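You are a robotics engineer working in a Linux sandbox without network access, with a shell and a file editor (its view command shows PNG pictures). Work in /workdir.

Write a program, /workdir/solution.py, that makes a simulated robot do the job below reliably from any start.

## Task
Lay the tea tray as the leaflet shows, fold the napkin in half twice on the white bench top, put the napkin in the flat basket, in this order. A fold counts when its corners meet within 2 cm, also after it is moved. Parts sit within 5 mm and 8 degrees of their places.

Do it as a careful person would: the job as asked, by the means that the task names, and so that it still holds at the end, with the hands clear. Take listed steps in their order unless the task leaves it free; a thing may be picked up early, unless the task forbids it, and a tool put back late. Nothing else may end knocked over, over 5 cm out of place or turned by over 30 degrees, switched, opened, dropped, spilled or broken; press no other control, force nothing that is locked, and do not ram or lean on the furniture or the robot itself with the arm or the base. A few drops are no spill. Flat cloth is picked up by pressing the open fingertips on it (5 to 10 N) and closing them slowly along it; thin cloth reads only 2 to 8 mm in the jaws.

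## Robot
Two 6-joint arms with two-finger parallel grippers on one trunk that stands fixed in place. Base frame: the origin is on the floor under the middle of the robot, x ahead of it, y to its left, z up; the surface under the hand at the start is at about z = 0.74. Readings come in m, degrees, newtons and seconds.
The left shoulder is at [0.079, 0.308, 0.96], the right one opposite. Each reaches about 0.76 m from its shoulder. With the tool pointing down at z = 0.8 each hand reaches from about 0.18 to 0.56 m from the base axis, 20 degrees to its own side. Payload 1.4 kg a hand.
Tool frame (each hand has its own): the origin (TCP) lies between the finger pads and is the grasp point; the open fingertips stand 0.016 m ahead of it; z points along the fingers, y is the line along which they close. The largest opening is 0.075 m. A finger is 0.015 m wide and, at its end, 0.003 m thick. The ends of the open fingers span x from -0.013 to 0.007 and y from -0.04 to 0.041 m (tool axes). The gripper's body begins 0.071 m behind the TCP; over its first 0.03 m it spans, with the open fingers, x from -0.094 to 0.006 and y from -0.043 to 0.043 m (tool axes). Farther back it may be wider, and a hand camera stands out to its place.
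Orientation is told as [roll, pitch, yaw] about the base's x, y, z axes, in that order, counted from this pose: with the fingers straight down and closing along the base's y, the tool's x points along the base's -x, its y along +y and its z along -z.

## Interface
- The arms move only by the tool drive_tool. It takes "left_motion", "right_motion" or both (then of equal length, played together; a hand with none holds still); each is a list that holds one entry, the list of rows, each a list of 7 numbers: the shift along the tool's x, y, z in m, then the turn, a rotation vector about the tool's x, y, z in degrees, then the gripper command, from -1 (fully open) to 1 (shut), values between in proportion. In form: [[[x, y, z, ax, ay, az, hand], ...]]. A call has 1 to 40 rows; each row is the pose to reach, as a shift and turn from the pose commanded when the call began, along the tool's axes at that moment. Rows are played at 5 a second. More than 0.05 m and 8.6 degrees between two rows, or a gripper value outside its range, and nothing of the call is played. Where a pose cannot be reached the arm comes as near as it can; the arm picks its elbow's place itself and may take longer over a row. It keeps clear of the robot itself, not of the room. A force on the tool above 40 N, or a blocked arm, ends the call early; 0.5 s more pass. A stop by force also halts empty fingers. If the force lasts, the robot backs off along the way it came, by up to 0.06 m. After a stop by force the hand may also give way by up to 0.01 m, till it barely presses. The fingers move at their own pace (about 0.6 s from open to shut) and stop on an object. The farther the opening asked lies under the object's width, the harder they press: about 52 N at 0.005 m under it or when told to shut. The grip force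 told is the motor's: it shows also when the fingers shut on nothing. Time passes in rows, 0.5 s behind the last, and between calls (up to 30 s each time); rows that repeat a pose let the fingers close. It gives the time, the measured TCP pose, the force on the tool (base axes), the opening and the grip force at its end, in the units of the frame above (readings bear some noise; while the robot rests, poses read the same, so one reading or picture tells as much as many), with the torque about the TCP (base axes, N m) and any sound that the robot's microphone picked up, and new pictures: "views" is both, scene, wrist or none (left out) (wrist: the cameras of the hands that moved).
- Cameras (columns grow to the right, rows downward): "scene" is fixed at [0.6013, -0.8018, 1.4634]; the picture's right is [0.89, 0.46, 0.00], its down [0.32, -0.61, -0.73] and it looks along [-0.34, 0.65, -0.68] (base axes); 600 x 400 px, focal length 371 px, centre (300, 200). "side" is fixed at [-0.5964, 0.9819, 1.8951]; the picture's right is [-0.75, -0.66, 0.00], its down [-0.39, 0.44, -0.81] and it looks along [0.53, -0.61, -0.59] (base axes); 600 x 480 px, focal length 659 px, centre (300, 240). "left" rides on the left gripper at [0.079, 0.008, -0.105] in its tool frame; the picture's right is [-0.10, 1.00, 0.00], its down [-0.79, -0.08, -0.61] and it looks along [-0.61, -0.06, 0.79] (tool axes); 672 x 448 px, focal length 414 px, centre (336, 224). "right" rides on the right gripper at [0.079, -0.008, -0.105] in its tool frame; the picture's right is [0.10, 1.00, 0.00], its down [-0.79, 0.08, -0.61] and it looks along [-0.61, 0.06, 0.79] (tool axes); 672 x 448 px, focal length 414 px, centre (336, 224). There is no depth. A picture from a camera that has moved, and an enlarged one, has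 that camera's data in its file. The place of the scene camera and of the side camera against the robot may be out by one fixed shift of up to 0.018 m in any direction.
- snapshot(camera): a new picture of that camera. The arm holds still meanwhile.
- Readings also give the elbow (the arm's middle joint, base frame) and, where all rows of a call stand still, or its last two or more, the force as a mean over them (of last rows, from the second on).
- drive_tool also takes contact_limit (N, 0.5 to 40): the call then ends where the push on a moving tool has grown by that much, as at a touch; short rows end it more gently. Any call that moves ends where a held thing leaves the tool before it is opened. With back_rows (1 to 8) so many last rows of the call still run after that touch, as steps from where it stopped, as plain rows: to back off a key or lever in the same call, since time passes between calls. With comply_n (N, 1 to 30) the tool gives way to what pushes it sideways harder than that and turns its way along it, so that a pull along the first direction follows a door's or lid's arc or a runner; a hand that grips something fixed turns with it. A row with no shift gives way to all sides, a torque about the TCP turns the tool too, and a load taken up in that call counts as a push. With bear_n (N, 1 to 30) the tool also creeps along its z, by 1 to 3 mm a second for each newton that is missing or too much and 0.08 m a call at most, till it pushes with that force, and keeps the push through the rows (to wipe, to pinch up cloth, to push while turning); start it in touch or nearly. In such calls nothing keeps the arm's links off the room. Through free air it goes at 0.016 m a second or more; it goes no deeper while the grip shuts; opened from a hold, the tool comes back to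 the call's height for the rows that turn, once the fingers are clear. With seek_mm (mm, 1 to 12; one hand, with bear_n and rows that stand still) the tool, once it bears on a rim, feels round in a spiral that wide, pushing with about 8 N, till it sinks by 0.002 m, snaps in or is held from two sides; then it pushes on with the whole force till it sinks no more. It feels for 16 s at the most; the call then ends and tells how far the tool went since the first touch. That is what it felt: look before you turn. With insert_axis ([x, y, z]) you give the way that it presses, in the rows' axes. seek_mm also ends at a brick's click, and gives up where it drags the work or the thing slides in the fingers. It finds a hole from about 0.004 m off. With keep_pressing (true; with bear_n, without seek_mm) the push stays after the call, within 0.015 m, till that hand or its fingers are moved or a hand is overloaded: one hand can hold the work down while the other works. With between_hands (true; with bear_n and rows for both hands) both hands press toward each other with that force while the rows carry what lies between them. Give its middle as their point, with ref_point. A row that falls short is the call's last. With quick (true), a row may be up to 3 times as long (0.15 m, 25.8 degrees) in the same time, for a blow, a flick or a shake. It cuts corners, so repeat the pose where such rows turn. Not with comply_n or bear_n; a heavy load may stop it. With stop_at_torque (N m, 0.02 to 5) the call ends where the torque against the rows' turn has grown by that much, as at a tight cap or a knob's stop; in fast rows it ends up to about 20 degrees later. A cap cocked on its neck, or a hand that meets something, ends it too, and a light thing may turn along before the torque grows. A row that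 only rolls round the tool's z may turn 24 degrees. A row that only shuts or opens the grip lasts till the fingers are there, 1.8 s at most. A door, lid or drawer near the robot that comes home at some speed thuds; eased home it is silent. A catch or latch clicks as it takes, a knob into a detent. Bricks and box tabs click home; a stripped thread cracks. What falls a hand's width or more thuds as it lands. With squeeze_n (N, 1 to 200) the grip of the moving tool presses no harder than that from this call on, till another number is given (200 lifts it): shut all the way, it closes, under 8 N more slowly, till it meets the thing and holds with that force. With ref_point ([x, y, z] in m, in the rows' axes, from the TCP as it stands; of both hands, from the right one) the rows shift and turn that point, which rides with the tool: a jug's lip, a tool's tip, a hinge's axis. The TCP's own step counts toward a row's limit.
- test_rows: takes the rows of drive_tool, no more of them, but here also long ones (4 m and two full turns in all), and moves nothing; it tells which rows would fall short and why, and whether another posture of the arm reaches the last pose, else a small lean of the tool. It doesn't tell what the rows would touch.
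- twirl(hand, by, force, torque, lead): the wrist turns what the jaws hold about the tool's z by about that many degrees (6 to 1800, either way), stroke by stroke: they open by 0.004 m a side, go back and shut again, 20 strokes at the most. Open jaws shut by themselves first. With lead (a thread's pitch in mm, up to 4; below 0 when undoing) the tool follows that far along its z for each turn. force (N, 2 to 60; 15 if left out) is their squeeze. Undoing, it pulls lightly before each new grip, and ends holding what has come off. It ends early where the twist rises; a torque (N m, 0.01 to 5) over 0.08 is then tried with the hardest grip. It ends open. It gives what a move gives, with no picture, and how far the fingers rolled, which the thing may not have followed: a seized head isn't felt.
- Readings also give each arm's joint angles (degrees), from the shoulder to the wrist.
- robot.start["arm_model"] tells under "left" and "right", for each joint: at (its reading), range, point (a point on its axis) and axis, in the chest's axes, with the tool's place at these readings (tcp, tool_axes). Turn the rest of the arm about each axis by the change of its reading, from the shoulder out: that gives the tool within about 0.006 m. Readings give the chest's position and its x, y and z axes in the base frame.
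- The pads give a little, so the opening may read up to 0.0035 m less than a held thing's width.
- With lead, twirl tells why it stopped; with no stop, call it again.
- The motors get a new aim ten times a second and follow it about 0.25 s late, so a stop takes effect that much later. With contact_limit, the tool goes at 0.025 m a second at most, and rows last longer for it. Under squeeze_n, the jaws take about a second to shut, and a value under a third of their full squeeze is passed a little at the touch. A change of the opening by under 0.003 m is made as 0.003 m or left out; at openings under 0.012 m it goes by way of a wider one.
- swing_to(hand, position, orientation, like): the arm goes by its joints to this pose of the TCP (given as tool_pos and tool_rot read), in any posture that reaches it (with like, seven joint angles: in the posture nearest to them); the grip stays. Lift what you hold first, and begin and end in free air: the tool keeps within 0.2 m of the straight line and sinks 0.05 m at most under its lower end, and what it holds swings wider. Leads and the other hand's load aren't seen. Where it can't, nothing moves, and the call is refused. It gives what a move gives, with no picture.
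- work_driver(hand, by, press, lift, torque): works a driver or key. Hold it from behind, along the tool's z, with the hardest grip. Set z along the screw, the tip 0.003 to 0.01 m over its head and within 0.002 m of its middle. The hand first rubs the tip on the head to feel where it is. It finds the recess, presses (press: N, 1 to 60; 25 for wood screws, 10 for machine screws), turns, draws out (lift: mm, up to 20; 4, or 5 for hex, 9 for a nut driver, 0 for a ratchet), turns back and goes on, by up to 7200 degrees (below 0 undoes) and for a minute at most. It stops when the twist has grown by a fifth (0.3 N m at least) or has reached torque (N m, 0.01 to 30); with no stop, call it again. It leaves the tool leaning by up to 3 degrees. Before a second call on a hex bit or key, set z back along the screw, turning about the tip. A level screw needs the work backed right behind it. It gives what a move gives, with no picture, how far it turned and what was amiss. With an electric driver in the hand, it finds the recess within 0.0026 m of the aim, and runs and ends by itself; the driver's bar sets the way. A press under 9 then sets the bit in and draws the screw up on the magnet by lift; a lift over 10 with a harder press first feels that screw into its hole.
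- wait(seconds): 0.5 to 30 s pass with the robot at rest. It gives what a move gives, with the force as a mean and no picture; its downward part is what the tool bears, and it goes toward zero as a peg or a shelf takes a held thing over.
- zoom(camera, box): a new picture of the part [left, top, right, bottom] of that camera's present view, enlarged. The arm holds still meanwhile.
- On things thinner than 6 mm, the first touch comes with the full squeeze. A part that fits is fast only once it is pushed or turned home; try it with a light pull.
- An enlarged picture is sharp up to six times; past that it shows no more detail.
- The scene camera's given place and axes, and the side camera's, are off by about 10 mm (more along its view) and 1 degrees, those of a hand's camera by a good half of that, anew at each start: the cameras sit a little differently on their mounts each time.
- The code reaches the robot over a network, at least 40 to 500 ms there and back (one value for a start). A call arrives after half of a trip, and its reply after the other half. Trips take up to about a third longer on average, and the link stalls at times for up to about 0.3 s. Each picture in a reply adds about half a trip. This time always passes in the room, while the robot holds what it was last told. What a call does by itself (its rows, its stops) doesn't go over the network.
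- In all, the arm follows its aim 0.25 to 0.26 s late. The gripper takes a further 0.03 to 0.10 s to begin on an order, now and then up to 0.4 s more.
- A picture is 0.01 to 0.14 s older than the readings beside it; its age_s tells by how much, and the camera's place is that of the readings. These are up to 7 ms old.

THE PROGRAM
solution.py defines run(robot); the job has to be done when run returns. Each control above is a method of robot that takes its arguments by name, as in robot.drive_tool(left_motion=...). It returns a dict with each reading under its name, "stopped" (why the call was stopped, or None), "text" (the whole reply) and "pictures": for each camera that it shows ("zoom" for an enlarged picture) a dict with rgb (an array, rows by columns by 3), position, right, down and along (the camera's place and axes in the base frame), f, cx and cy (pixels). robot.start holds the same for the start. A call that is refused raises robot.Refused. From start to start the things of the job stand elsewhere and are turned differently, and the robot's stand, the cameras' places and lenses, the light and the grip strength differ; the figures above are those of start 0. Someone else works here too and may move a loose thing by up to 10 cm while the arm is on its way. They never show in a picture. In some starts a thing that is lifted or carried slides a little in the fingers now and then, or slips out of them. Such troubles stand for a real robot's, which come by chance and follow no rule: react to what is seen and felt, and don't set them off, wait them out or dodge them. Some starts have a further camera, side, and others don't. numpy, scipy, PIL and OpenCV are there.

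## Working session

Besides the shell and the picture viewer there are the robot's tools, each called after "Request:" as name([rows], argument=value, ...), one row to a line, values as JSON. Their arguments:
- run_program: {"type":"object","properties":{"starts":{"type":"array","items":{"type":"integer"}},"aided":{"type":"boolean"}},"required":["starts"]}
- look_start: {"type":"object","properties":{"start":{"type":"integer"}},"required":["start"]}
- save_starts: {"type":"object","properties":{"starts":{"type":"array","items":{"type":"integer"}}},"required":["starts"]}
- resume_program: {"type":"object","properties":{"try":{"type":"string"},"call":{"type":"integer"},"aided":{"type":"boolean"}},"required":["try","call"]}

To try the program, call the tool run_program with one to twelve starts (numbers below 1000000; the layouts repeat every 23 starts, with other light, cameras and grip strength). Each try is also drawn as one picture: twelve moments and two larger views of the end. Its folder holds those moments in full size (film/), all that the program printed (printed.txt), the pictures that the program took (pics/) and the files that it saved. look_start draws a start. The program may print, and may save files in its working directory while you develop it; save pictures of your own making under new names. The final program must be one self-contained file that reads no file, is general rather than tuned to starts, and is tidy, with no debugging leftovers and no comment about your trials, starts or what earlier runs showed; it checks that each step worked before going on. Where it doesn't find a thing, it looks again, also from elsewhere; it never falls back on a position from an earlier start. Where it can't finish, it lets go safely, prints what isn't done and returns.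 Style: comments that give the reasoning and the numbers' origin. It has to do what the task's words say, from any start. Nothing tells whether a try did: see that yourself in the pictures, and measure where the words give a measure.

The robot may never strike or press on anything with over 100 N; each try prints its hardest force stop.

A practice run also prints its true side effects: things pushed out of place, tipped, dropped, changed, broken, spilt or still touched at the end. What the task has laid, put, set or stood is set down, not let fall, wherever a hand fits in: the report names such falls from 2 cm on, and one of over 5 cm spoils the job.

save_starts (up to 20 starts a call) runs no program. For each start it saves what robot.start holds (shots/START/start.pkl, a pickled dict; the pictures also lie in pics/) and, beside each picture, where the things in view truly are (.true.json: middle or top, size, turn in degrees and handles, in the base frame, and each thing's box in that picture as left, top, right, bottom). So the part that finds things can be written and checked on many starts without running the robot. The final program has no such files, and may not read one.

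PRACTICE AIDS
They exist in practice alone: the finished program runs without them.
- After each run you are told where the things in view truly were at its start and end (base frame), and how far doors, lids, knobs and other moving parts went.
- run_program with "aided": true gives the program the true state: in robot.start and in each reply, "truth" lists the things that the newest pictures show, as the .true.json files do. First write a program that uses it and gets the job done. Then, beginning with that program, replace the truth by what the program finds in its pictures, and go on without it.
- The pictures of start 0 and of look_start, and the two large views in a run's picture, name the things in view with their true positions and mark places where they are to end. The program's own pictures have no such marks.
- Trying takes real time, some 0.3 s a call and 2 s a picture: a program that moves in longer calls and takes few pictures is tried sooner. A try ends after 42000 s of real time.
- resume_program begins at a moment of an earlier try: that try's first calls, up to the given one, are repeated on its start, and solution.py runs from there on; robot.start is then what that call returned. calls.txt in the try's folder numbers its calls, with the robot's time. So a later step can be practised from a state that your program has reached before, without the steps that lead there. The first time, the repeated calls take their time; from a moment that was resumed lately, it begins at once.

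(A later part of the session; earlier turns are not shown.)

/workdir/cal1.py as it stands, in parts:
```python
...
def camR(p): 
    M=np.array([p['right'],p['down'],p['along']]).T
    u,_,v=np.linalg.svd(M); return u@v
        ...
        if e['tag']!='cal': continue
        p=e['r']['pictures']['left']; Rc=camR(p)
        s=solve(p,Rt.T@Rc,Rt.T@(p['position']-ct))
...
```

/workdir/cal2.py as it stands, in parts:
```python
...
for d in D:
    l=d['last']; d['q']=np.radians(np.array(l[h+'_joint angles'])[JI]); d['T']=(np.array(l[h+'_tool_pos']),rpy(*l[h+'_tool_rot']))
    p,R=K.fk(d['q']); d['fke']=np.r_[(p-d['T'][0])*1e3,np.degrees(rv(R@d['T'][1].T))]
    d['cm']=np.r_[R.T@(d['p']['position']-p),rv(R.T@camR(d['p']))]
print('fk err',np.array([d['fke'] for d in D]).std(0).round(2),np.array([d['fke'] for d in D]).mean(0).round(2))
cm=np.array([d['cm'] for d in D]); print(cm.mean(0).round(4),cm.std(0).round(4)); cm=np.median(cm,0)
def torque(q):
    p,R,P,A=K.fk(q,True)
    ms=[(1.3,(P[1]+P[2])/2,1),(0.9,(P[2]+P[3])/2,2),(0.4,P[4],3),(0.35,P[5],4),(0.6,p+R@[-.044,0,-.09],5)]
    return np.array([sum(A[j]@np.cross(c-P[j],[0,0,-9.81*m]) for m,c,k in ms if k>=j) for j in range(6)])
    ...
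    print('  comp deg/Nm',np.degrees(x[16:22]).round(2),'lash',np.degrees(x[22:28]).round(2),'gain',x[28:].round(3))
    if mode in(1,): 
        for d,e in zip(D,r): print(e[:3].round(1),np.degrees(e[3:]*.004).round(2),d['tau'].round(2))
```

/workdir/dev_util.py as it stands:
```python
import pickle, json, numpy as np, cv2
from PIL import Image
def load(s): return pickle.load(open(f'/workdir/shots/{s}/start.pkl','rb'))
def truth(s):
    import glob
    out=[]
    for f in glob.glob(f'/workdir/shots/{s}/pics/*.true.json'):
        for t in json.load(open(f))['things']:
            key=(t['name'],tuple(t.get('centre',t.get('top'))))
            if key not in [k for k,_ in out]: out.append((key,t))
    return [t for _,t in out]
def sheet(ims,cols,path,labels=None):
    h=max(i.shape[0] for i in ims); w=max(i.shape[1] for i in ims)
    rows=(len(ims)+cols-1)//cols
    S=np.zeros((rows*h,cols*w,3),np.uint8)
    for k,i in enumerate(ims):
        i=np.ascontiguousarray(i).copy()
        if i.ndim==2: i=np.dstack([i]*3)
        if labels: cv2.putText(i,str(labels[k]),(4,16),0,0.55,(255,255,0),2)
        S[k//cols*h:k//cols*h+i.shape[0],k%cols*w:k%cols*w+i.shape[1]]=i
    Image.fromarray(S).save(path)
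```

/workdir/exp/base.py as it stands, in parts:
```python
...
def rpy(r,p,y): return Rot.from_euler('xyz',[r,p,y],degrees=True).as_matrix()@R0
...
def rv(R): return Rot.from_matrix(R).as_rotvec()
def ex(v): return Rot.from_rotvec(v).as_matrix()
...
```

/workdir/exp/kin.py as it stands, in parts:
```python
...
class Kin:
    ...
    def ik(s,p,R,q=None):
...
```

```bash
cd /workdir; cat > cal4.py <<'E'
src=open('cal2.py').read()
a,b=src.split('def torque(')
exec(a)
M=[]
for s_ in range(40):
    st_=load(s_); o=[]
    for h_ in('left','right'):
        p=st_['pictures'][h_]; R=rpy(*st_[h_+'_tool_rot']); t=np.array(st_[h_+'_tool_pos'])
        o.append(np.r_[R.T@(p['position']-t),rv(R.T@camR(p)),p['f']])
    M.append(o)
M=np.array(M); print(M.mean(0).round(5),M.std(0).round(5))
cm=M.mean(0)[0,:6]
for d in D:
    R=camR(d['p'])@ex(cm[3:]).T; p=d['p']['position']-R@cm[:3]
    d['q']=K.ik(p,R,d['q'])[0]
exec('def torque('+b.replace("if mode in(1,)","if 0"))
E
python3 cal4.py runs/006_start1
```

```text
fk err [0.18 0.16 0.17 0.04 0.05 0.05] [-0.12 -0.2   0.15  0.   -0.   -0.  ]
[ 0.0791  0.0082 -0.1051 -0.4966 -0.5484  1.6031] [0.0005 0.0005 0.0002 0.001  0.001  0.0011]
[[  0.07925   0.00786  -0.10539  -0.49687  -0.54731   1.60169 414.2    ]
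 [  0.07939  -0.0078   -0.10453  -0.53363  -0.48387   1.41534 414.2    ]] [[0.00036 0.00039 0.00021 0.00113 0.00119 0.00104 0.     ]
 [0.0007  0.0006  0.00018 0.00092 0.0011  0.00115 0.     ]]
0 rms mm [0.57 0.65 0.76] deg [0.17 0.25 0.15]
  off [-0.2  -0.32  0.38 -6.74  1.52  1.41] cam [-6.8 -0.7  8.8] [-0.39 -0.4  -0.01] tray [27.7  4.5 -3.3] -0.0
  comp deg/Nm [0. 0. 0. 0. 0. 0.] lash [0. 0. 0. 0. 0. 0.] gain [0. 0. 0. 0. 0. 0.]
1 rms mm [0.52 0.61 0.71] deg [0.11 0.18 0.15]
  off [-0.16 -0.54  1.82 -6.36  1.58  1.44] cam [-6.8 -0.6  9.4] [-0.36 -0.39 -0.01] tray [26.8  4.5 -1.7] -0.0
  comp deg/Nm [-0.   -0.01 -0.36  0.84  1.22  0.  ] lash [0. 0. 0. 0. 0. 0.] gain [0. 0. 0. 0. 0. 0.]
2 rms mm [0.59 0.62 0.67] deg [0.11 0.15 0.14]
  off [-0.16 -0.54  1.77 -6.37  1.59  1.45] cam [-6.8 -0.7  9.4] [-0.34 -0.38 -0.01] tray [26.7  4.5 -1.7] -0.0
  comp deg/Nm [ 0.   -0.01 -0.37  0.33  0.42  0.  ] lash [-0.   -0.02  0.07  0.19  0.12  0.  ] gain [0. 0. 0. 0. 0. 0.]
3 rms mm [0.57 0.62 0.66] deg [0.11 0.14 0.13]
  off [-0.01  0.14  0.27 -6.14  1.6   1.47] cam [-6.8 -0.6  8.6] [-0.33 -0.38 -0.01] tray [27.1  4.4 -0.1] -0.0
  comp deg/Nm [ 0.   -0.13 -0.07 -0.21  0.22  0.  ] lash [-0.    0.01  0.01  0.19  0.1   0.  ] gain [-0.004  0.012 -0.005 -0.012 -0.004 -0.   ]
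```

```bash
cd /workdir; mkdir -p src
cat > src/10_geometry.py <<'E'
import cv2
import numpy as np
from scipy.ndimage import map_coordinates
from scipy.optimize import least_squares
from scipy.spatial.transform import Rotation

BENCH = 0.74
UP = np.array([0.0, 0.0, 1.0])
FINGERS_DOWN = np.diag([-1.0, 1.0, -1.0])
rad = np.radians


class Trouble(Exception):
    """A step did not work; the caller may look again and retry."""


def turn(vector):
    """Rotation matrix of a rotation vector."""
    return cv2.Rodrigues(np.asarray(vector, float))[0]


def turn_of(matrix):
    """Rotation vector of a rotation matrix."""
    return Rotation.from_matrix(matrix).as_rotvec()


def about_z(angle):
    return turn([0.0, 0.0, angle])


def hand_axes(yaw, tilt):
    """Tool axes with level jaws, the fingers leaning by tilt toward the compass direction yaw."""
    return about_z(yaw) @ turn([0.0, -tilt, 0.0]) @ FINGERS_DOWN


def wrapped(angle):
    return (angle + np.pi) % (2 * np.pi) - np.pi


def heading(vector):
    return np.arctan2(vector[1], vector[0])


def flat(angle):
    return np.array([np.cos(angle), np.sin(angle), 0.0])


def unit(vector):
    return vector / np.linalg.norm(vector, axis=-1, keepdims=True)


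def at_height(point, z):
    return np.array([point[0], point[1], z])


def apart(a, b):
    """Distance of two points as seen from above."""
    return float(np.hypot(a[0] - b[0], a[1] - b[1]))


def squared_up(matrix):
    u, _, v = np.linalg.svd(matrix)
    return u @ v


E
cat > src/20_arm.py <<'E'
# ---------------------------------------------------------------- the arms

JOINTS = [0, 1, 3, 4, 5, 6]  # the third of the seven readings is not a joint
FULL_GAP = 0.075
# Nominal place and rotation vector of each hand camera in its tool frame.
MOUNTS = {'left': ([0.0792, 0.0079, -0.1054], [-0.4969, -0.5473, 1.6017]),
          'right': ([0.0794, -0.0078, -0.1045], [-0.5336, -0.4839, 1.4153])}
# How far each joint trails its command when it slides (friction over stiffness).
FRICTION = rad([0.24, 0.65, 0.55, 0.42, 0.40, 0.40])
# The elbow is straight at 14 degrees; near that the arm can no longer correct its reach.
LEAST_ELBOW = rad(19)


class Arm:
    """Kinematics, calibration and state of one arm.

    Joint angles are always the motors' readings. Poses are true ones: the
    wrist sits some degrees off its readings and the whole arm a few
    centimetres off its place, which `offset` and `shift` make good.
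    """

    def __init__(self, start, side):
        model, chest = start['arm_model'][side], np.array(start['chest position'])
        self.side, self.sign = side, 1 if side == 'left' else -1
        self.model_at = rad(model['at'])[JOINTS]
        self.low, self.high = rad(model['range'])[JOINTS].T + rad([[2.5], [-2.5]])
        self.low[2] = LEAST_ELBOW
        self.points = np.array(model['point'])[JOINTS] + chest
        self.axes = unit(np.array(model['axis'])[JOINTS])
        self.tcp = np.array(model['tcp']) + chest
        self.tool_axes = squared_up(np.array(model['tool_axes']).T)
        self.offset, self.shift = np.zeros(6), np.zeros(3)
        self.mount, self.mount_axes = np.array(MOUNTS[side][0]), turn(MOUNTS[side][1])
        self.q = self.model_at.copy()
        self.read(start)
        self.jaws = self.gap            # the opening last asked for
        self.goal = self.q.copy()       # where the joints were last meant to go
        self.drag = np.zeros(6)         # the command's lead over that, against friction
        self.sag = np.zeros(6)          # and against load, learnt from the readings
        self.aim = self.chain(self.q)[:2]
        self.load = None

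    def chain(self, q):
        """Tool place and axes, and each joint's point and axis, of the ideal arm."""
        axes, place = np.eye(3), np.zeros(3)
        points, directions = np.empty((6, 3)), np.empty((6, 3))
        for i in range(6):
            point = self.points[i]
            points[i], directions[i] = axes @ point + place, axes @ self.axes[i]
            step = turn(self.axes[i] * (q[i] - self.model_at[i]))
            place, axes = place + axes @ (point - step @ point), axes @ step
        return axes @ self.tcp + place, axes @ self.tool_axes, points, directions

    def unchain(self, place, axes, seed, low, high):
        """Joint angles of the ideal arm for a pose, and how far they miss it."""
        q, miss = np.clip(seed, low, high), np.inf
        for _ in range(40):
            p, r, points, directions = self.chain(q)
            error = np.r_[place - p, 0.2 * turn_of(axes @ r.T)]
            before, miss = miss, np.linalg.norm(error)
            if miss < 3e-5 or abs(before - miss) < 2e-3 * miss:
                break
            jacobian = np.vstack([np.cross(directions, p - points).T, 0.2 * directions.T])
            step = np.linalg.solve(jacobian.T @ jacobian + 1e-5 * np.eye(6), jacobian.T @ error)
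            q = np.clip(q + step * min(1.0, 0.5 / (abs(step).max() + 1e-9)), low, high)
        return q, miss

    def joints_read_at(self, place, axes):
        """Joint readings behind a pose reading, which is finer than they are."""
        return self.unchain(place, axes, self.q, self.low - 0.08, self.high + 0.08)[0]

    def read(self, reply):
        self.q = rad(reply[self.side + '_joint angles'])[JOINTS]
        axes = Rotation.from_euler('xyz', reply[self.side + '_tool_rot'], degrees=True).as_matrix()
        self.q = self.joints_read_at(np.array(reply[self.side + '_tool_pos']), axes @ FINGERS_DOWN)
        self.gap = reply[self.side + '_finger_gap']
        self.force = np.array(reply[self.side + '_force'])

    def pose(self, q=None):
        place, axes = self.chain((self.q if q is None else q) + self.offset)[:2]
        return place + self.shift, axes

    def bearing(self, place):
        """Compass direction and distance of a place from the shoulder's upright axis."""
        way = place - self.shift - self.points[0]
        return heading(way), np.hypot(way[0], way[1])

    def solve(self, place, axes, seed=None):
        """Joint readings that put the tool truly at this pose, or None."""
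        if seed is None:
            azimuth = self.bearing(place)[0]
            twist = wrapped(heading(axes[:, 1]) - np.pi / 2 - azimuth)
            seed = np.array([-self.sign * azimuth, 0.6, 1.4, 0.9, np.pi / 2, self.sign * twist])
        q, miss = self.unchain(place - self.shift, axes, seed + self.offset,
                               self.low + self.offset, self.high + self.offset)
        return q - self.offset if miss < 3e-4 else None

    def rows(self, track, gaps):
        """drive_tool rows for a track of joint angles, led ahead by friction and sag."""
        place, axes = self.aim
        rows = []
        for q, gap in zip(track, gaps):
            self.drag = np.clip(self.drag + 6 * (q - self.goal), -FRICTION, FRICTION)
            self.goal = q
            self.aim = self.chain(np.clip(q + self.drag + self.sag, self.low - 0.035, self.high + 0.035))[:2]
            rows.append([*(axes.T @ (self.aim[0] - place)), *np.degrees(turn_of(axes.T @ self.aim[1])),
                         np.clip(1 - 2 * gap / FULL_GAP, -1, 1)])
        self.jaws = gaps[-1]
        return [[[float(value) for value in row] for row in rows]]

    def learn_miss(self):
        """Lead the next command by what the last one missed; a joint that must turn back crosses its friction."""
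        miss = self.goal - self.q
        back = (miss * self.drag < 0) & (abs(miss) > rad(0.12))
        self.drag[back] = 0.5 * FRICTION[back] * np.sign(miss[back])
        self.sag = np.clip(self.sag + 0.9 * miss, -rad(4), rad(4))


E
cat > src/25_body.py <<'E'
class Body:
    """Moves the arms and takes their pictures."""

    def __init__(self, robot):
        self.robot = robot
        self.left, self.right = self.arms = Arm(robot.start, 'left'), Arm(robot.start, 'right')

    def other(self, arm):
        return self.right if arm is self.left else self.left

    def take(self, reply):
        for arm in self.arms:
            arm.read(reply)
        return reply

    def play(self, tracks, gaps=None, **options):
        """Play joint tracks ({arm: rows}) of equal length; gaps gives each arm's opening, row by row."""
        count = len(next(iter(tracks.values())))
        gaps = {arm: np.broadcast_to((gaps or {}).get(arm, arm.jaws), count) for arm in tracks}
        for first in range(0, count, 40):
            part = slice(first, first + 40)
            motions = {arm.side + '_motion': arm.rows(tracks[arm][part], gaps[arm][part]) for arm in tracks}
            reply = self.take(self.robot.drive_tool(**motions, **options))
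            if reply['stopped'] or 'out of reach' in reply['text']:
                for arm in tracks:
                    self.lose_aim(arm)
                return False
        return True

    @staticmethod
    def lose_aim(arm):
        """After a stop the robot's command lies about where the arm is."""
        arm.goal, arm.drag, arm.sag = arm.q.copy(), np.zeros(6), np.zeros(6)
        arm.aim = arm.chain(arm.q)[:2]

    def renew_aim(self, arm):
        """In free air, command the present pose outright, so that the command is known again."""
        place, axes = arm.chain(arm.q)[:2]
        angles = Rotation.from_matrix(axes @ FINGERS_DOWN).as_euler('xyz', degrees=True)
        self.lose_aim(arm)
        try:
            self.take(self.robot.swing_to(hand=arm.side, position=place.tolist(), orientation=angles.tolist(),
                                          like=np.insert(np.degrees(arm.q), 2, 0.0).tolist()))
        except self.robot.Refused:
            pass

    def settle(self, arms, within=0.001, tries=4):
        """Nudge the command till the readings are at the goal."""
        for _ in range(tries):
            off = [arm for arm in arms if np.linalg.norm(arm.pose()[0] - arm.pose(arm.goal)[0]) > within]
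            if not off:
                break
            for arm in off:
                arm.learn_miss()
            self.play({arm: [arm.goal] for arm in off})

    def look(self, arm):
        picture = self.robot.snapshot(camera=arm.side)['pictures'][arm.side]
        return View(picture, arm)


def paced(arm, corners, step, sweep=rad(6.5)):
    """Rows through joint postures, at most `step` metres and `sweep` apart, easing in and out."""
    fine = np.vstack([corners[:1]] + [np.linspace(a, b, 2 + int(abs(b - a).max() / 0.1))[1:]
                                      for a, b in zip(corners, corners[1:])])
    poses = [arm.pose(q) for q in fine]
    lengths = [max(np.linalg.norm(b[0] - a[0]) / step, np.linalg.norm(turn_of(b[1] @ a[1].T)) / sweep, 1e-6)
               for a, b in zip(poses, poses[1:])]
    along = np.r_[0, np.cumsum(lengths)]
    count = int(np.ceil(along[-1] + 1))
    speeds = np.minimum(1, 0.5 * np.minimum(np.arange(1, count + 1), np.arange(count, 0, -1)))
    marks = np.cumsum(speeds) / speeds.sum() * along[-1]
    return np.array([np.interp(marks, along, column) for column in fine.T]).T


def straight(arm, start, place, axes, spacing=0.015):
    """Postures along a straight line from posture `start` to a pose, or None."""
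    p, r = arm.pose(start)
    swing = turn_of(axes @ r.T)
    count = int(max(np.linalg.norm(place - p) / spacing, np.linalg.norm(swing) / 0.12)) + 1
    track = [start]
    for t in np.arange(1, count + 1) / count:
        track.append(arm.solve(p + t * (place - p), turn(t * swing) @ r, track[-1]))
        if track[-1] is None:
            return None
    return track


E
cat > src/30_view.py <<'E'
# ---------------------------------------------------------------- pictures

class View:
    """A picture with its camera. For a hand camera the pose follows the arm's calibration."""

    def __init__(self, picture, arm=None):
        self.rgb = np.asarray(picture['rgb'])[..., :3]
        self.f, self.centre = picture['f'], np.array([picture['cx'], picture['cy']])
        self.size = np.array(self.rgb.shape[1::-1])
        self.place = np.array(picture['position'], float)
        self.axes = squared_up(np.array([picture['right'], picture['down'], picture['along']]).T)
        self.arm = arm
        if arm:
            tool = self.axes @ turn(MOUNTS[arm.side][1]).T
            self.q = arm.joints_read_at(self.place - tool @ MOUNTS[arm.side][0], tool)
            self.gap = arm.gap
            self.recalibrate()

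    def recalibrate(self):
        place, axes = self.arm.pose(self.q)
        self.place, self.axes = place + axes @ self.arm.mount, axes @ self.arm.mount_axes

    def pixels(self, points):
        local = (np.asarray(points) - self.place) @ self.axes
        return self.centre + self.f * local[..., :2] / np.maximum(local[..., 2:], 1e-3)

    def rays(self, pixels):
        local = (np.asarray(pixels, float) - self.centre) / self.f
        return np.concatenate([local, np.ones_like(local[..., :1])], axis=-1) @ self.axes.T

    def on_level(self, pixels, z):
        rays = self.rays(pixels)
        return self.place + rays * (z - self.place[2]) / np.minimum(rays[..., 2:], -1e-3)

    def inside(self, pixels, margin=2):
        return ((pixels > margin) & (pixels < self.size - margin)).all(axis=-1)


E
cat > exp/devlog.py <<'E'
import pickle, time
class Logged:
    """dev only: records every call"""
    def __init__(s,robot):
        s.__dict__.update(r=robot,start=robot.start,Refused=robot.Refused,log=[],tag='',last=robot.start,truth={})
    def __getattr__(s,n):
        f=getattr(s.r,n)
        def call(**k):
            r=f(**k)
            if 'clock' in r: s.last=r
            rec={a:b for a,b in r.items() if a!='pictures'}
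            rec['pictures']={c:dict({a:b for a,b in p.items() if a!='rgb'},png=cv2.imencode('.png',np.asarray(p['rgb']))[1]) for c,p in r.get('pictures',{}).items()}
            s.log.append(dict(n=len(s.log)+1,call=n,args=k,tag=s.tag,r=rec))
            return r
        return call
    def extra(s): return [l for l in s.last['text'].split('\n') if not l.startswith(('left_','right_','chest','clock','left joints','right joints'))]
    def save(s,**k): pickle.dump(dict(start=s.start,log=s.log,**k),open('log.pkl','wb'))
E
cat > build.sh <<'E'
#!/bin/bash
cd /workdir
if [ -z "$1" ]; then cat src/*.py > solution.py; else cat src/*.py exp/devlog.py "$@" > solution.py; fi
cat src/*.py > lib.py
python3 -c "import ast;ast.parse(open('solution.py').read())"; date
E
chmod +x build.sh
cat > exp/c.py <<'E'
def look_pose(arm,target,yaw,tilt,dist,aim=rad(24)):
    R=hand_axes(yaw,tilt); ray=R@np.array([-np.sin(aim),-0.04*arm.sign,np.cos(aim)])
    return target-dist*ray-R@arm.mount,R
def run(robot):
    robot=Logged(robot); B=Body(robot); L,R=B.arms
    T=robot.start['truth']; get=lambda n:[np.array(t['centre']) for t in T if t['name']==n]
    def go(arm,p,Rr,settle=False):
        q=arm.solve(p,Rr)
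        if q is None: return False
        ok=B.play({arm:paced(arm,[arm.goal,q],0.04)})
        if not ok: print('stop',robot.extra()); B.renew_aim(arm)
        e=[np.round((arm.pose()[0]-p)*1e3,1)]
        if settle:
            for i in range(4):
                B.settle([arm],0.0001,1); e.append(np.round((arm.pose()[0]-p)*1e3,1))
        print(arm.side,robot.last['clock'],*e)
        return True
    for a in B.arms: B.renew_aim(a)
    park=lambda a: go(a,np.array([.22,.55*a.sign,1.05]),hand_axes(.9*a.sign,.3))
    park(R); tray=get('tea tray')[0]
    robot.tag='cal'
    for yaw,tilt,d in [(0,0,.34),(-70,0,.33),(70,0,.33),(0,15,.40),(-40,15,.36),(40,15,.36)]:
        if go(L,*look_pose(L,tray,rad(yaw),rad(tilt),d),True): B.look(L)
    def close(a,names):
        for n in names:
            c=get(n); c=c[int(np.argmax([a.sign*x[1] for x in c]))]
            robot.tag=n; az=a.bearing(c)[0]; k=0
            for yaw,tilt,d in [(0,10,.24),(0,20,.26),(-50,25,.27),(50,25,.27),(0,42,.36),(0,30,.3)]:
                p,Rr=look_pose(a,c,az+rad(yaw),rad(tilt),d)
                if p[2]>.83 and k<4 and go(a,p,Rr):
                    v=B.look(a); u=v.pixels(c); k+=1
                    x0=int(np.clip(u[0]-150,0,372)); y0=int(np.clip(u[1]-100,0,248))
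                    robot.zoom(camera=a.side,box=[x0,y0,x0+300,y0+200])
    close(L,['clay teapot','tea tin','small cup'])
    park(L); robot.tag='cal'; k=0
    for yaw,tilt,d in [(70,20,.45),(40,15,.45),(110,20,.45),(90,30,.55),(60,30,.55),(90,10,.4),(120,30,.55)]:
        if go(R,*look_pose(R,tray,rad(yaw),rad(tilt),d),True): B.look(R)
    close(R,['tea strainer','teapot lid','small cup'])
    robot.tag='hand'
    go(R,np.array([.38,-.30,.95]),hand_axes(rad(90),rad(50)))
    for yaw in (0,90,-60):
        go(L,np.array([.38,.06,.9]),hand_axes(rad(yaw),0)); B.look(R)
    robot.tag='fingers'
    go(R,np.array([.5,-.45,.9]),hand_axes(-.6,.3))
    for g in (.075,.05,.025,0):
        B.play({R:[R.goal]*3},{R:g}); print(R.gap); B.look(R)
    robot.save()
E
./build.sh exp/c.py
```

```text
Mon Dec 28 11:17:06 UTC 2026
```

Request:
run_program(starts=[1,7], aided=true)

```text
start 1: the program ran to its end; ended at 155 s after 144 calls; force stops 0; side effects: none; picture: runs/008_start1/film.png
truly, at the start (base frame, m): tea tray middle [0.345, 0.298, 0.748], turned -93.0 degrees; clay teapot middle [0.593, 0.207, 0.773], turned 25.0 degrees; tea tin middle [0.512, 0.382, 0.774], turned 99.0 degrees; small cup middle [0.633, 0.383, 0.768], turned 104.0 degrees; small cup middle [0.631, -0.231, 0.768], turned -139.0 degrees; small cup middle [0.553, -0.384, 0.768], turned 89.0 degrees; tea strainer middle [0.588, -0.475, 0.758], turned 165.0 degrees; teapot lid middle [0.518, -0.262, 0.753], turned 106.0 degrees; napkin middle [0.434, -0.051, 0.74], its own corners [[0.279, 0.108, 0.742], [0.276, -0.195, 0.741], [0.58, -0.203, 0.741], [0.582, 0.099, 0.741]], 100% lying open; white bench top top [0.578, -0.05, 0.74], turned -90.0 degrees; napkin basket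 top [0.339, -0.38, 0.744], turned -94.0 degrees; flat basket middle [0.339, -0.38, 0.754], turned -94.0 degrees
truly, at the end (base frame, m): tea tray middle [0.345, 0.298, 0.748], turned -93.0 degrees; clay teapot middle [0.593, 0.207, 0.773], turned 25.0 degrees; tea tin middle [0.512, 0.382, 0.774], turned 99.0 degrees; small cup middle [0.633, 0.383, 0.768], turned 104.0 degrees; small cup middle [0.631, -0.231, 0.768], turned -139.0 degrees; small cup middle [0.553, -0.384, 0.768], turned 89.0 degrees; tea strainer middle [0.588, -0.475, 0.758], turned 165.0 degrees; teapot lid middle [0.518, -0.262, 0.753], turned 106.0 degrees; napkin middle [0.434, -0.051, 0.74], its own corners [[0.279, 0.108, 0.742], [0.276, -0.195, 0.741], [0.58, -0.203, 0.741], [0.582, 0.099, 0.741]], 100% lying open; white bench top top [0.578, -0.05, 0.74], turned -90.0 degrees; napkin basket top [0.339, -0.38, 0.744], turned -94.0 degrees; flat basket middle [0.339, -0.38, 0.754], turned -94.0 degrees; leaflet middle [0.818, 0.011, 0.873], turned -89.0 degrees
right 4.3 [ 0.8 -0.   0.9]
left 9.1 [ 2.  -0.5 -0.2] [-0.6 -0.   0.6] [-0.9  0.  -0. ] [-0.5 -0.2 -0.8] [-0.4  0.5 -1.1]
left 15.4 [-0.1  0.5 -1.4] [ 0.3  0.5 -0.3] [ 0.3 -0.   0.6] [ 0.3 -0.4  0.7] [ 0.3 -0.3  0.8]
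left 24.0 [ 0.2 -0.2  1.1] [-1.2  0.3 -0.2] [-0.3  0.1 -1.7] [ 0.1 -0.4 -0.7] [-0.6 -0.3 -0.7]
left 30.6 [ 0.9 -0.2  2.6] [-1.3  1.1 -0. ] [-1.2 -0.2 -0.7] [-1.4 -0.1 -0.7] [-0.6 -0.4 -1.5]
left 36.2 [ 2.1  1.  -0.9] [ 0.5 -0.4 -0.4] [-0.   0.4  0.8] [-0.1  0.2  1. ] [0.4 0.5 0.2]
left 43.0 [-0.8  0.3  0.9] [-1.   0.1 -2.4] [-0.9  0.2 -0.9] [ 0.   0.  -0.2] [ 0.2 -0.4  0.2]
left 45.8 [-3.9  0.4 -1.7]
left 47.3 [ 3.4 -1.1  3.7]
left 50.1 [2.6 0.  3.8]
left 54.6 [ 3.1 -1.7  2.2]
left 56.9 [1.9 1.2 0.5]
left 58.5 [3.9 0.6 2.8]
left 61.2 [1.9 0.2 2. ]
left 65.7 [ 2.1 -0.1  0.7]
left 68.6 [ 1.  -0.5  3.8]
left 71.4 [4.2 0.7 5.9]
left 75.7 [ 1.3 -0.2 -1. ]
left 78.6 [-2.4 -0.2 -2.2]
left 81.6 [0.7 0.3 7.2]
right 89.9 [1.2 1.7 1.3] [-0.  -1.2  0.1] [-1.3  0.  -0.8] [ 0.7 -1.2 -3. ] [0.2 1.1 1.3]
right 94.9 [-0.7  0.8  0.4] [-0.   0.2  0.1] [-1.  -1.7 -0.6] [-0.2 -0.1  1.5] [2.2 0.7 1.4]
right 100.1 [1.1 1.6 0.4] [-0.   0.   0.1] [-0.  -0.8 -0.2] [-0.8 -0.9 -0.2] [ 0.2 -0.1  0.1]
right 104.5 [ 2.8 -1.3  2. ]
right 107.2 [ 2.1 -0.9  1.5]
right 111.5 [1.1 0.3 1.2]
right 114.5 [ 0.5 -0.5  0.3]
right 117.0 [ 2.4 -1.1  0.9]
right 118.6 [ 2.6 -1.8 -1.3]
right 121.3 [ 1.2  0.5 -0.1]
right 126.0 [0.6 0.7 0.2]
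right 129.4 [2.  0.2 1. ]
right 130.9 [ 2.   0.6 -1.6]
right 133.6 [ 0.9 -0.3  0.7]
right 137.9 [0.2 0.3 0.3]
left 142.3 [ 1.6 -1.9  1.8]
left 145.4 [ 1.6 -0.6  1.9]
right 148.8 [ 0.4 -0.3  0.4]
0.075
0.0499
0.0251
0.0

start 7: the program ran to its end; ended at 165 s after 150 calls; force stops 0; side effects: none; picture: runs/008_start7/film.png
truly, at the start (base frame, m): tea tray middle [0.285, 0.219, 0.748], turned -83.0 degrees; clay teapot middle [0.581, 0.09, 0.773], turned 3.0 degrees; tea tin middle [0.554, 0.269, 0.774], turned 26.0 degrees; small cup middle [0.462, 0.212, 0.768], turned 149.0 degrees; small cup middle [0.452, -0.649, 0.768], turned 112.0 degrees; small cup middle [0.61, -0.319, 0.768], turned -65.0 degrees; tea strainer middle [0.559, -0.519, 0.758], turned -27.0 degrees; teapot lid middle [0.538, -0.427, 0.753], turned 160.0 degrees; napkin middle [0.355, -0.15, 0.74], its own corners [[0.205, 0.014, 0.742], [0.192, -0.288, 0.741], [0.495, -0.308, 0.741], [0.509, -0.006, 0.741]], 100% lying open; white bench top top [0.528, -0.15, 0.74], turned -90.0 degrees; napkin basket top [0.291, -0.42, 0.744], turned -90.0 degrees; flat basket middle [0.291, -0.42, 0.754], turned -90.0 degrees
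truly, at the end (base frame, m): tea tray middle [0.285, 0.219, 0.748], turned -83.0 degrees; clay teapot middle [0.581, 0.09, 0.773], turned 3.0 degrees; tea tin middle [0.554, 0.269, 0.774], turned 26.0 degrees; small cup middle [0.462, 0.212, 0.768], turned 149.0 degrees; small cup middle [0.452, -0.649, 0.768], turned 112.0 degrees; small cup middle [0.61, -0.319, 0.768], turned -65.0 degrees; tea strainer middle [0.559, -0.519, 0.758], turned -27.0 degrees; teapot lid middle [0.538, -0.427, 0.753], turned 160.0 degrees; napkin middle [0.355, -0.15, 0.74], its own corners [[0.205, 0.014, 0.742], [0.192, -0.288, 0.741], [0.495, -0.308, 0.741], [0.509, -0.006, 0.741]], 100% lying open; white bench top top [0.528, -0.15, 0.74], turned -90.0 degrees; napkin basket top [0.291, -0.42, 0.744], turned -90.0 degrees; flat basket middle [0.291, -0.42, 0.754], turned -90.0 degrees; leaflet middle [0.771, -0.127, 0.873], turned -91.0 degrees
right 4.2 [-1.5 -1.2 -0.8]
left 9.6 [-1.  -0.6 -1.7] [-0.9  1.  -1. ] [ 0.4 -0.6  0.1] [0.5 0.5 0.7] [-0.  -0.   0.5]
left 16.1 [ 2.2 -0.2  0.9] [ 0.9 -0.5  1.5] [-0.5  0.3  0.1] [-0.8 -0.5 -0.7] [-0.3 -0.  -0.8]
left 24.9 [-0.6  1.3 -0.4] [-0.5  0.2 -1.4] [ 1.3 -0.4  0.2] [1.1 0.2 0.8] [ 0.7 -0.1  0.7]
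left 31.4 [-1.5  0.2  0.8] [-0.8  1.2 -0.9] [-0.8  0.5 -0.2] [-0.3 -0.7 -0.2] [-0.3 -0.4 -0.4]
left 37.3 [ 1.3  1.2 -0.4] [0.4 0.5 1. ] [-0.3  0.4 -1.5] [1.  0.5 1.1] [ 0.5 -1.2  1.5]
left 44.2 [-0.4 -1.6 -0.1] [-0.2 -2.   1.7] [0.3 0.7 0.2] [-1.2  0.8 -0.6] [-1.2  0.5 -1. ]
left 47.2 [0.7 1.5 0.7]
left 50.0 [0.4 1.  0.4]
left 54.6 [-0.1  1.5 -4.4]
left 57.7 [ 0.7  0.2 -0.5]
left 60.1 [1.7 1.9 1.3]
left 61.7 [ 1.   2.6 -1.3]
left 64.5 [-0.1  2.5  0.4]
left 68.9 [ 0.7  0.9 -2.6]
left 72.1 [ 1.1  1.1 -2.1]
left 73.7 [-0.2  0.7 -1.6]
left 76.5 [ 0.   0.3 -1.8]
left 81.0 [ 0.9  1.9 -2.4]
left 84.8 [ 0.8  2.4 -0.4]
right 92.8 [-1.3  0.5 -2. ] [ 1.4  0.1 -1.1] [ 0.3  0.1 -0.6] [-0.9  0.5 -0.3] [ 0.5 -0.3  0. ]
right 98.1 [-0.4 -0.8  4.7] [-0.2  0.3  2.2] [-0.5 -0.  -0.8] [ 0.7 -0.3 -2.2] [ 0.7 -0.  -1.8]
right 104.4 [-0.1 -1.5  0.9] [-0.2 -0.9 -0.7] [-1.2  0.6 -1.4] [-0.1  0.5  0.5] [-0.   0.5  0.5]
right 109.8 [1.  1.5 2.3] [-0.9  0.2 -1.5] [ 0.8 -0.3 -0.8] [ 0.9 -0.6  0.6] [-0.3  0.1 -0.3]
right 115.2 [-1.2 -0.3  3.1]
right 116.9 [-2.3  2.1 -5.7]
right 119.7 [1.1 1.9 0.9]
right 124.2 [0.2 1.7 0. ]
right 126.9 [ 1.1  1.7 -2.7]
right 128.8 [ 0.2  0.9 -1.6]
right 131.5 [-0.2  2.5 -0.1]
right 135.9 [-0.2  1.6  0.2]
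right 139.7 [1.9 2.  2.1]
right 141.3 [ 2.1  0.8 -1.7]
right 144.2 [3.1 1.4 1.7]
right 148.7 [1.5 0.5 2. ]
left 153.1 [ 1.9 -1.1  1.6]
left 156.3 [1.1 1.9 0.4]
right 158.7 [ 0.9  5.6 -3.8]
0.0751
0.0499
0.0249
0.0
```

```bash
cd /workdir; cat >> dev_util.py <<'E'
def loadlog(run):
    L=pickle.load(open(f'/workdir/runs/{run}/log.pkl','rb'))
    last=L['start']
    for e in L['log']:
        if 'clock' in e['r']: last=e['r']
        e['last']=last
    return L
def pic(e):
    c,p=next(iter(e['r']['pictures'].items()))
    return dict(p,rgb=cv2.imdecode(p['png'],1))
E
python3 -c "
from dev_util import *
L=loadlog('008_start1')
ims=[cv2.resize(pic(e)['rgb'],None,fx=.7,fy=.7,interpolation=cv2.INTER_AREA)[::-1,::-1] for e in L['log'] if e['call']=='zoom']
sheet(ims[:20],4,'v/a.png')
sheet([pic(e)['rgb'] for e in L['log'] if e['call']=='snapshot' and e['tag'] in('hand','fingers')][:7:1][:3]+[pic(e)['rgb'] for e in L['log'] if e['call']=='snapshot' and e['tag'] in('fingers',)][1:],3,'v/b.png')
"
```

```text
(no output)
```

View /workdir/v/a.png

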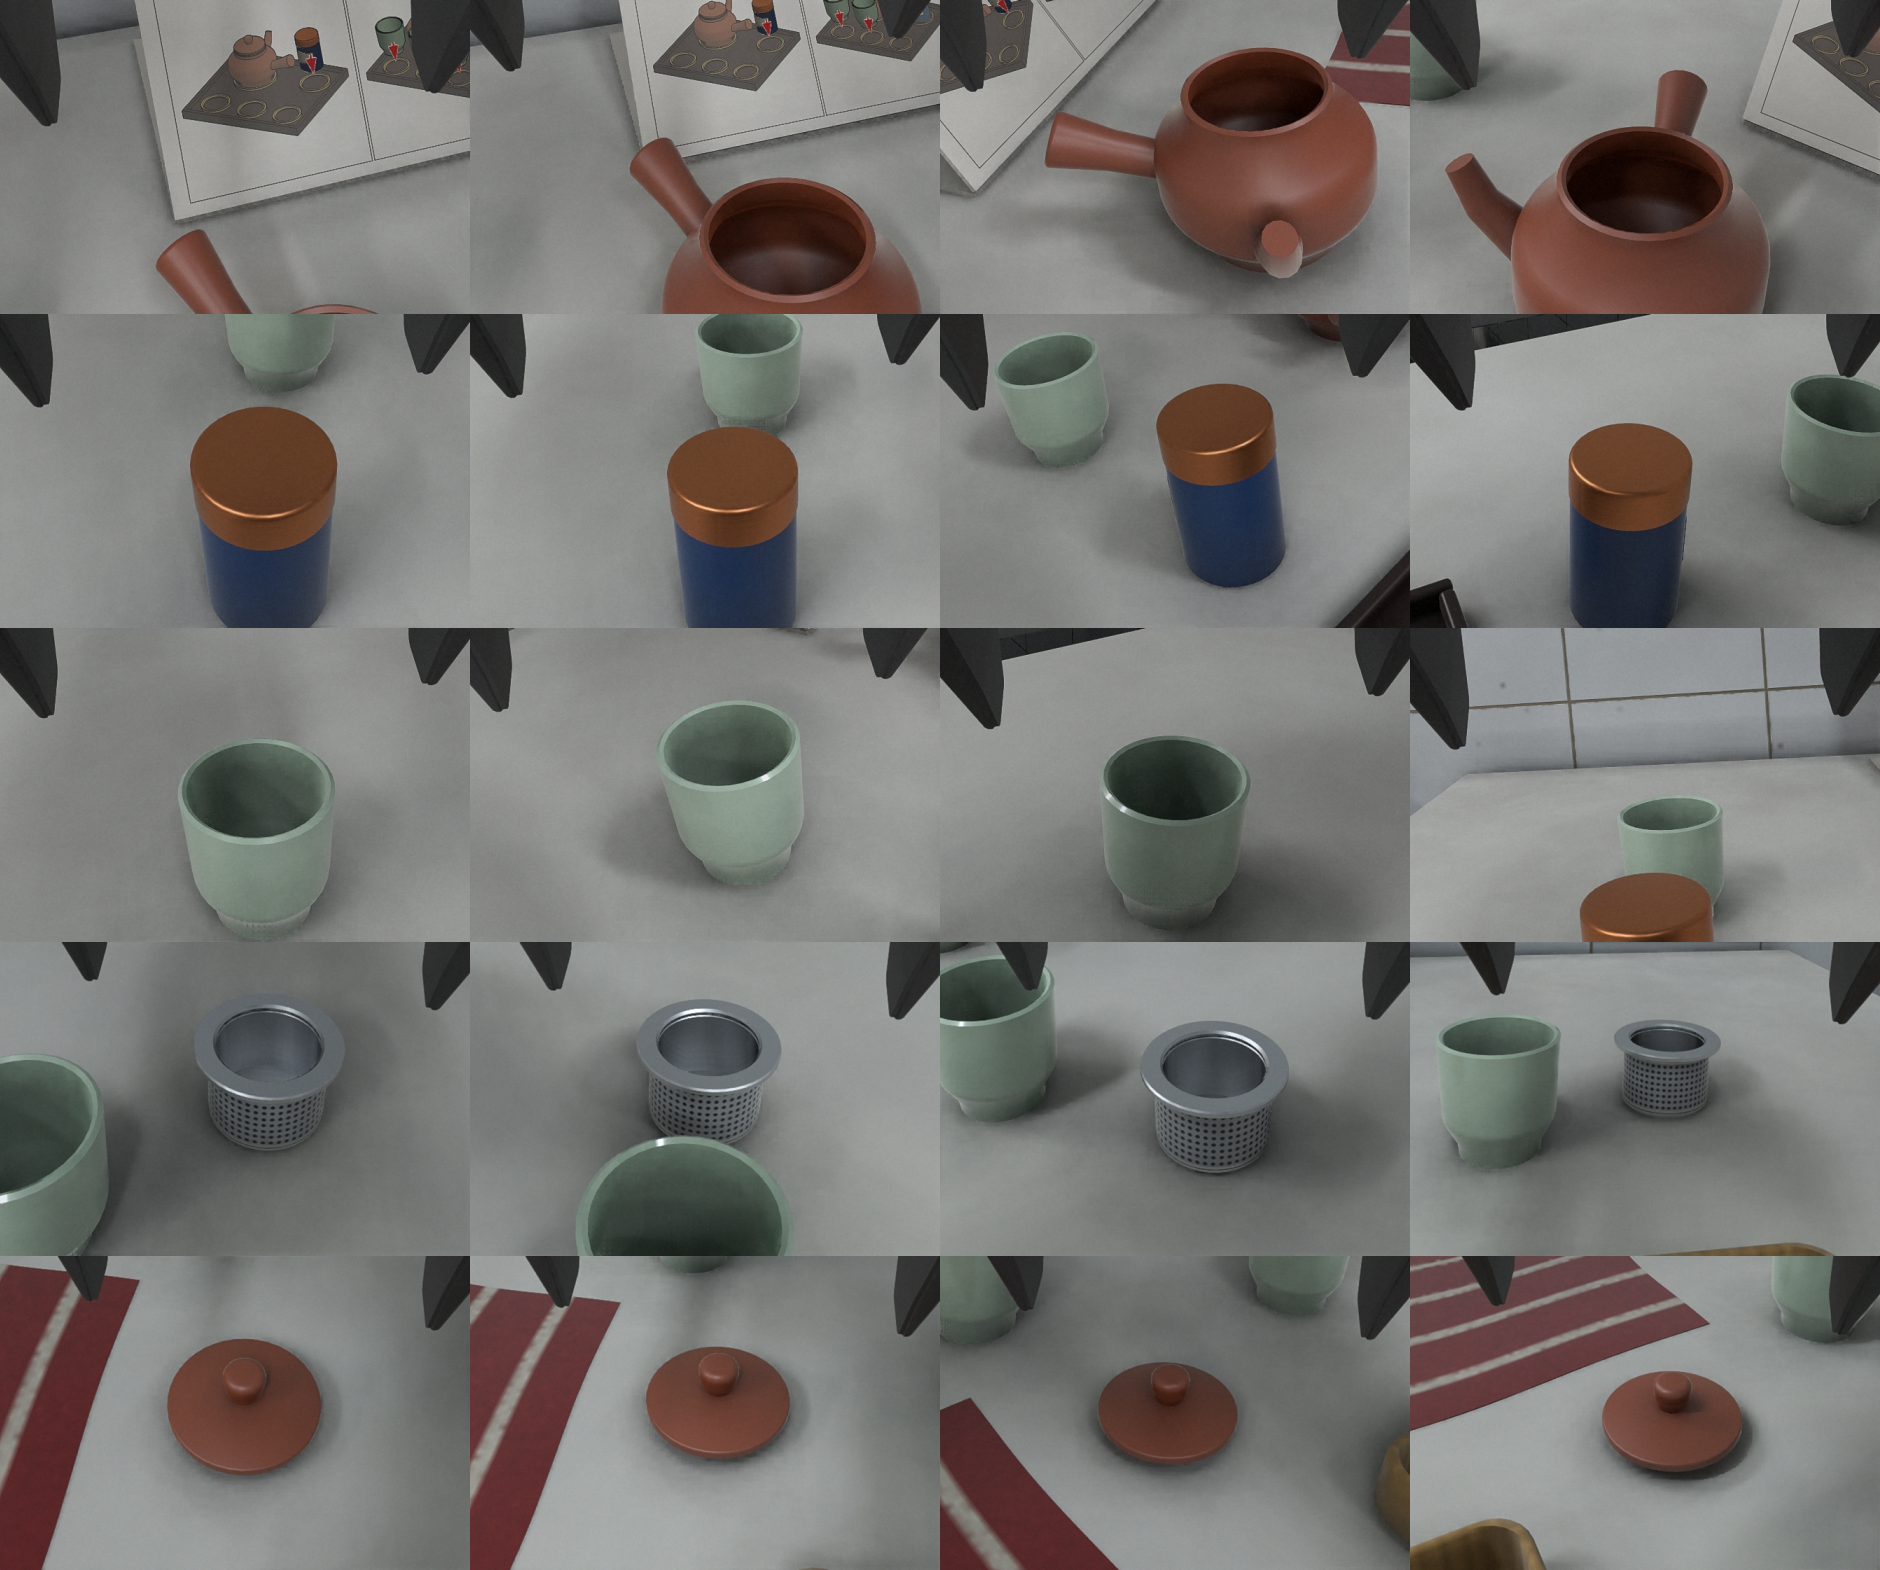

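View /workdir/v/b.png

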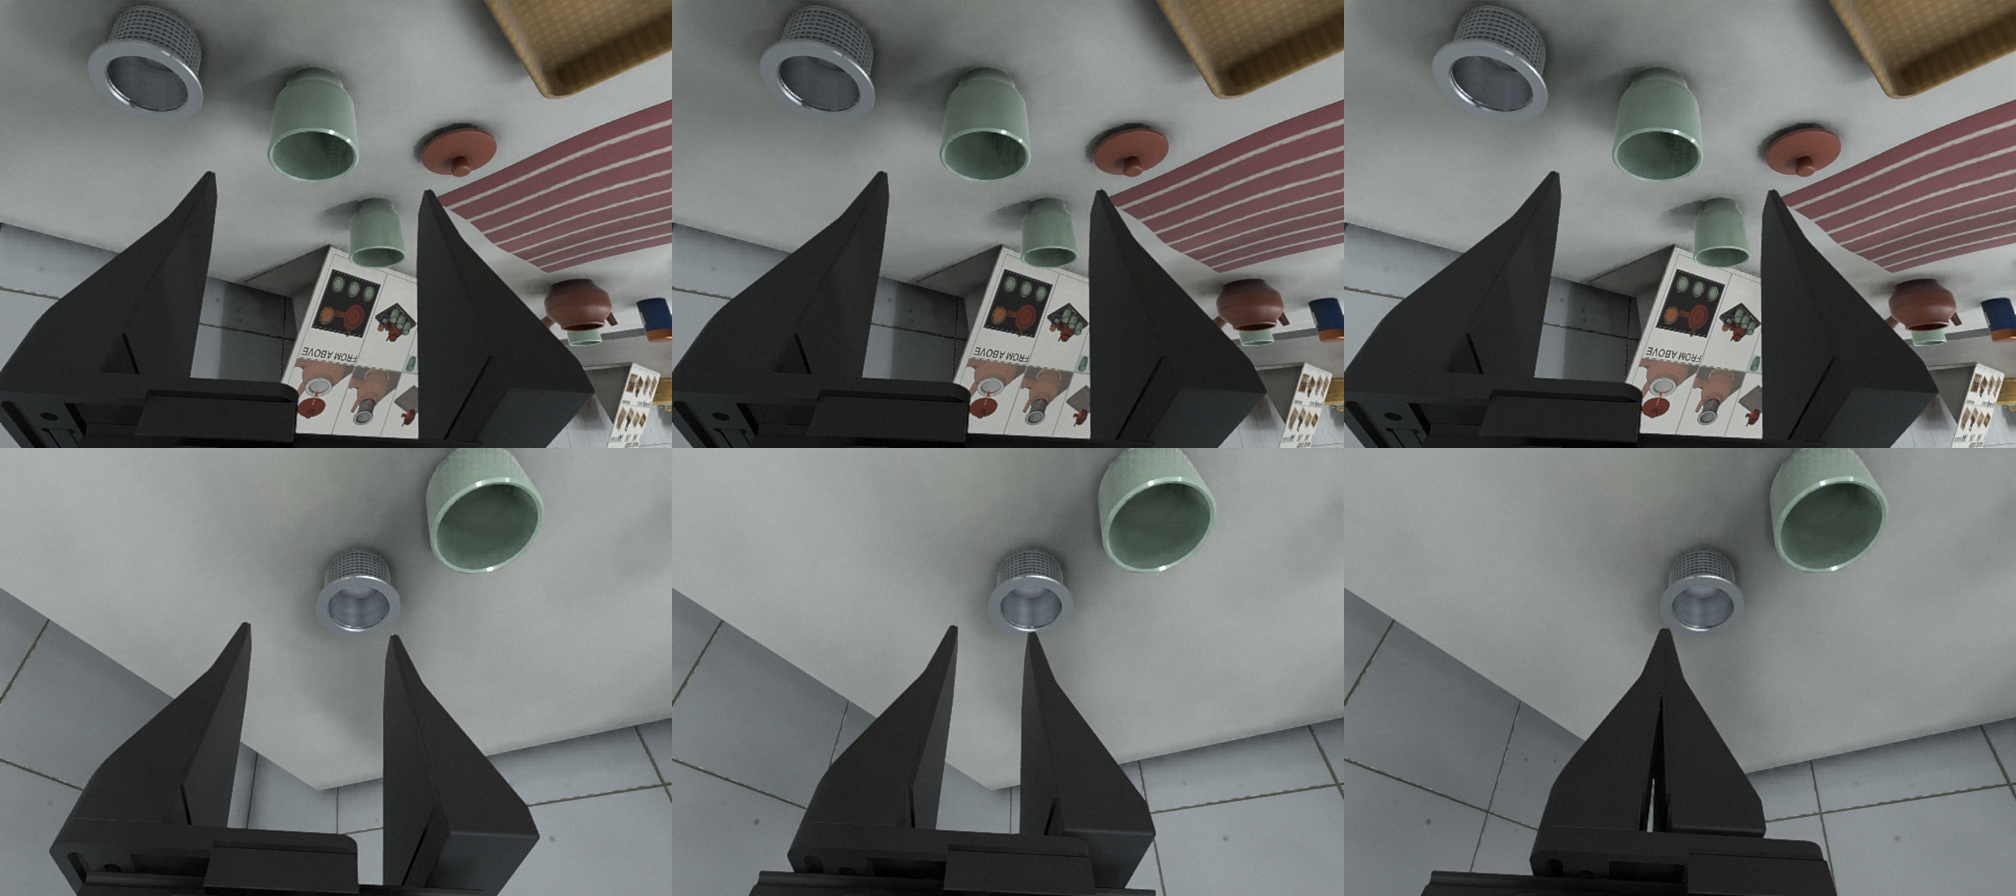

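```bash
cd /workdir; python3 -c "
from dev_util import *
L=loadlog('008_start1')
ims=[pic(e)['rgb'] for e in L['log'] if e['call']=='snapshot' and e['tag'] in('fingers',)]
a=(255*(ims[0]/255.)**.55).astype(np.uint8)[150:,:]
a=cv2.resize(a,None,fx=2.5,fy=2.5,interpolation=cv2.INTER_CUBIC)
for x in range(0,672,50): cv2.line(a,(int(x*2.5),0),(int(x*2.5),12),(255,0,0)); cv2.putText(a,str(x),(int(x*2.5),26),0,.5,(255,0,0))
for y in range(150,448,50): cv2.line(a,(0,int((y-150)*2.5)),(12,int((y-150)*2.5)),(255,0,0)); cv2.putText(a,str(y),(14,int((y-150)*2.5)+5),0,.5,(255,0,0))
Image.fromarray(a).save('v/a.png')
"
```

```text
(no output)
```

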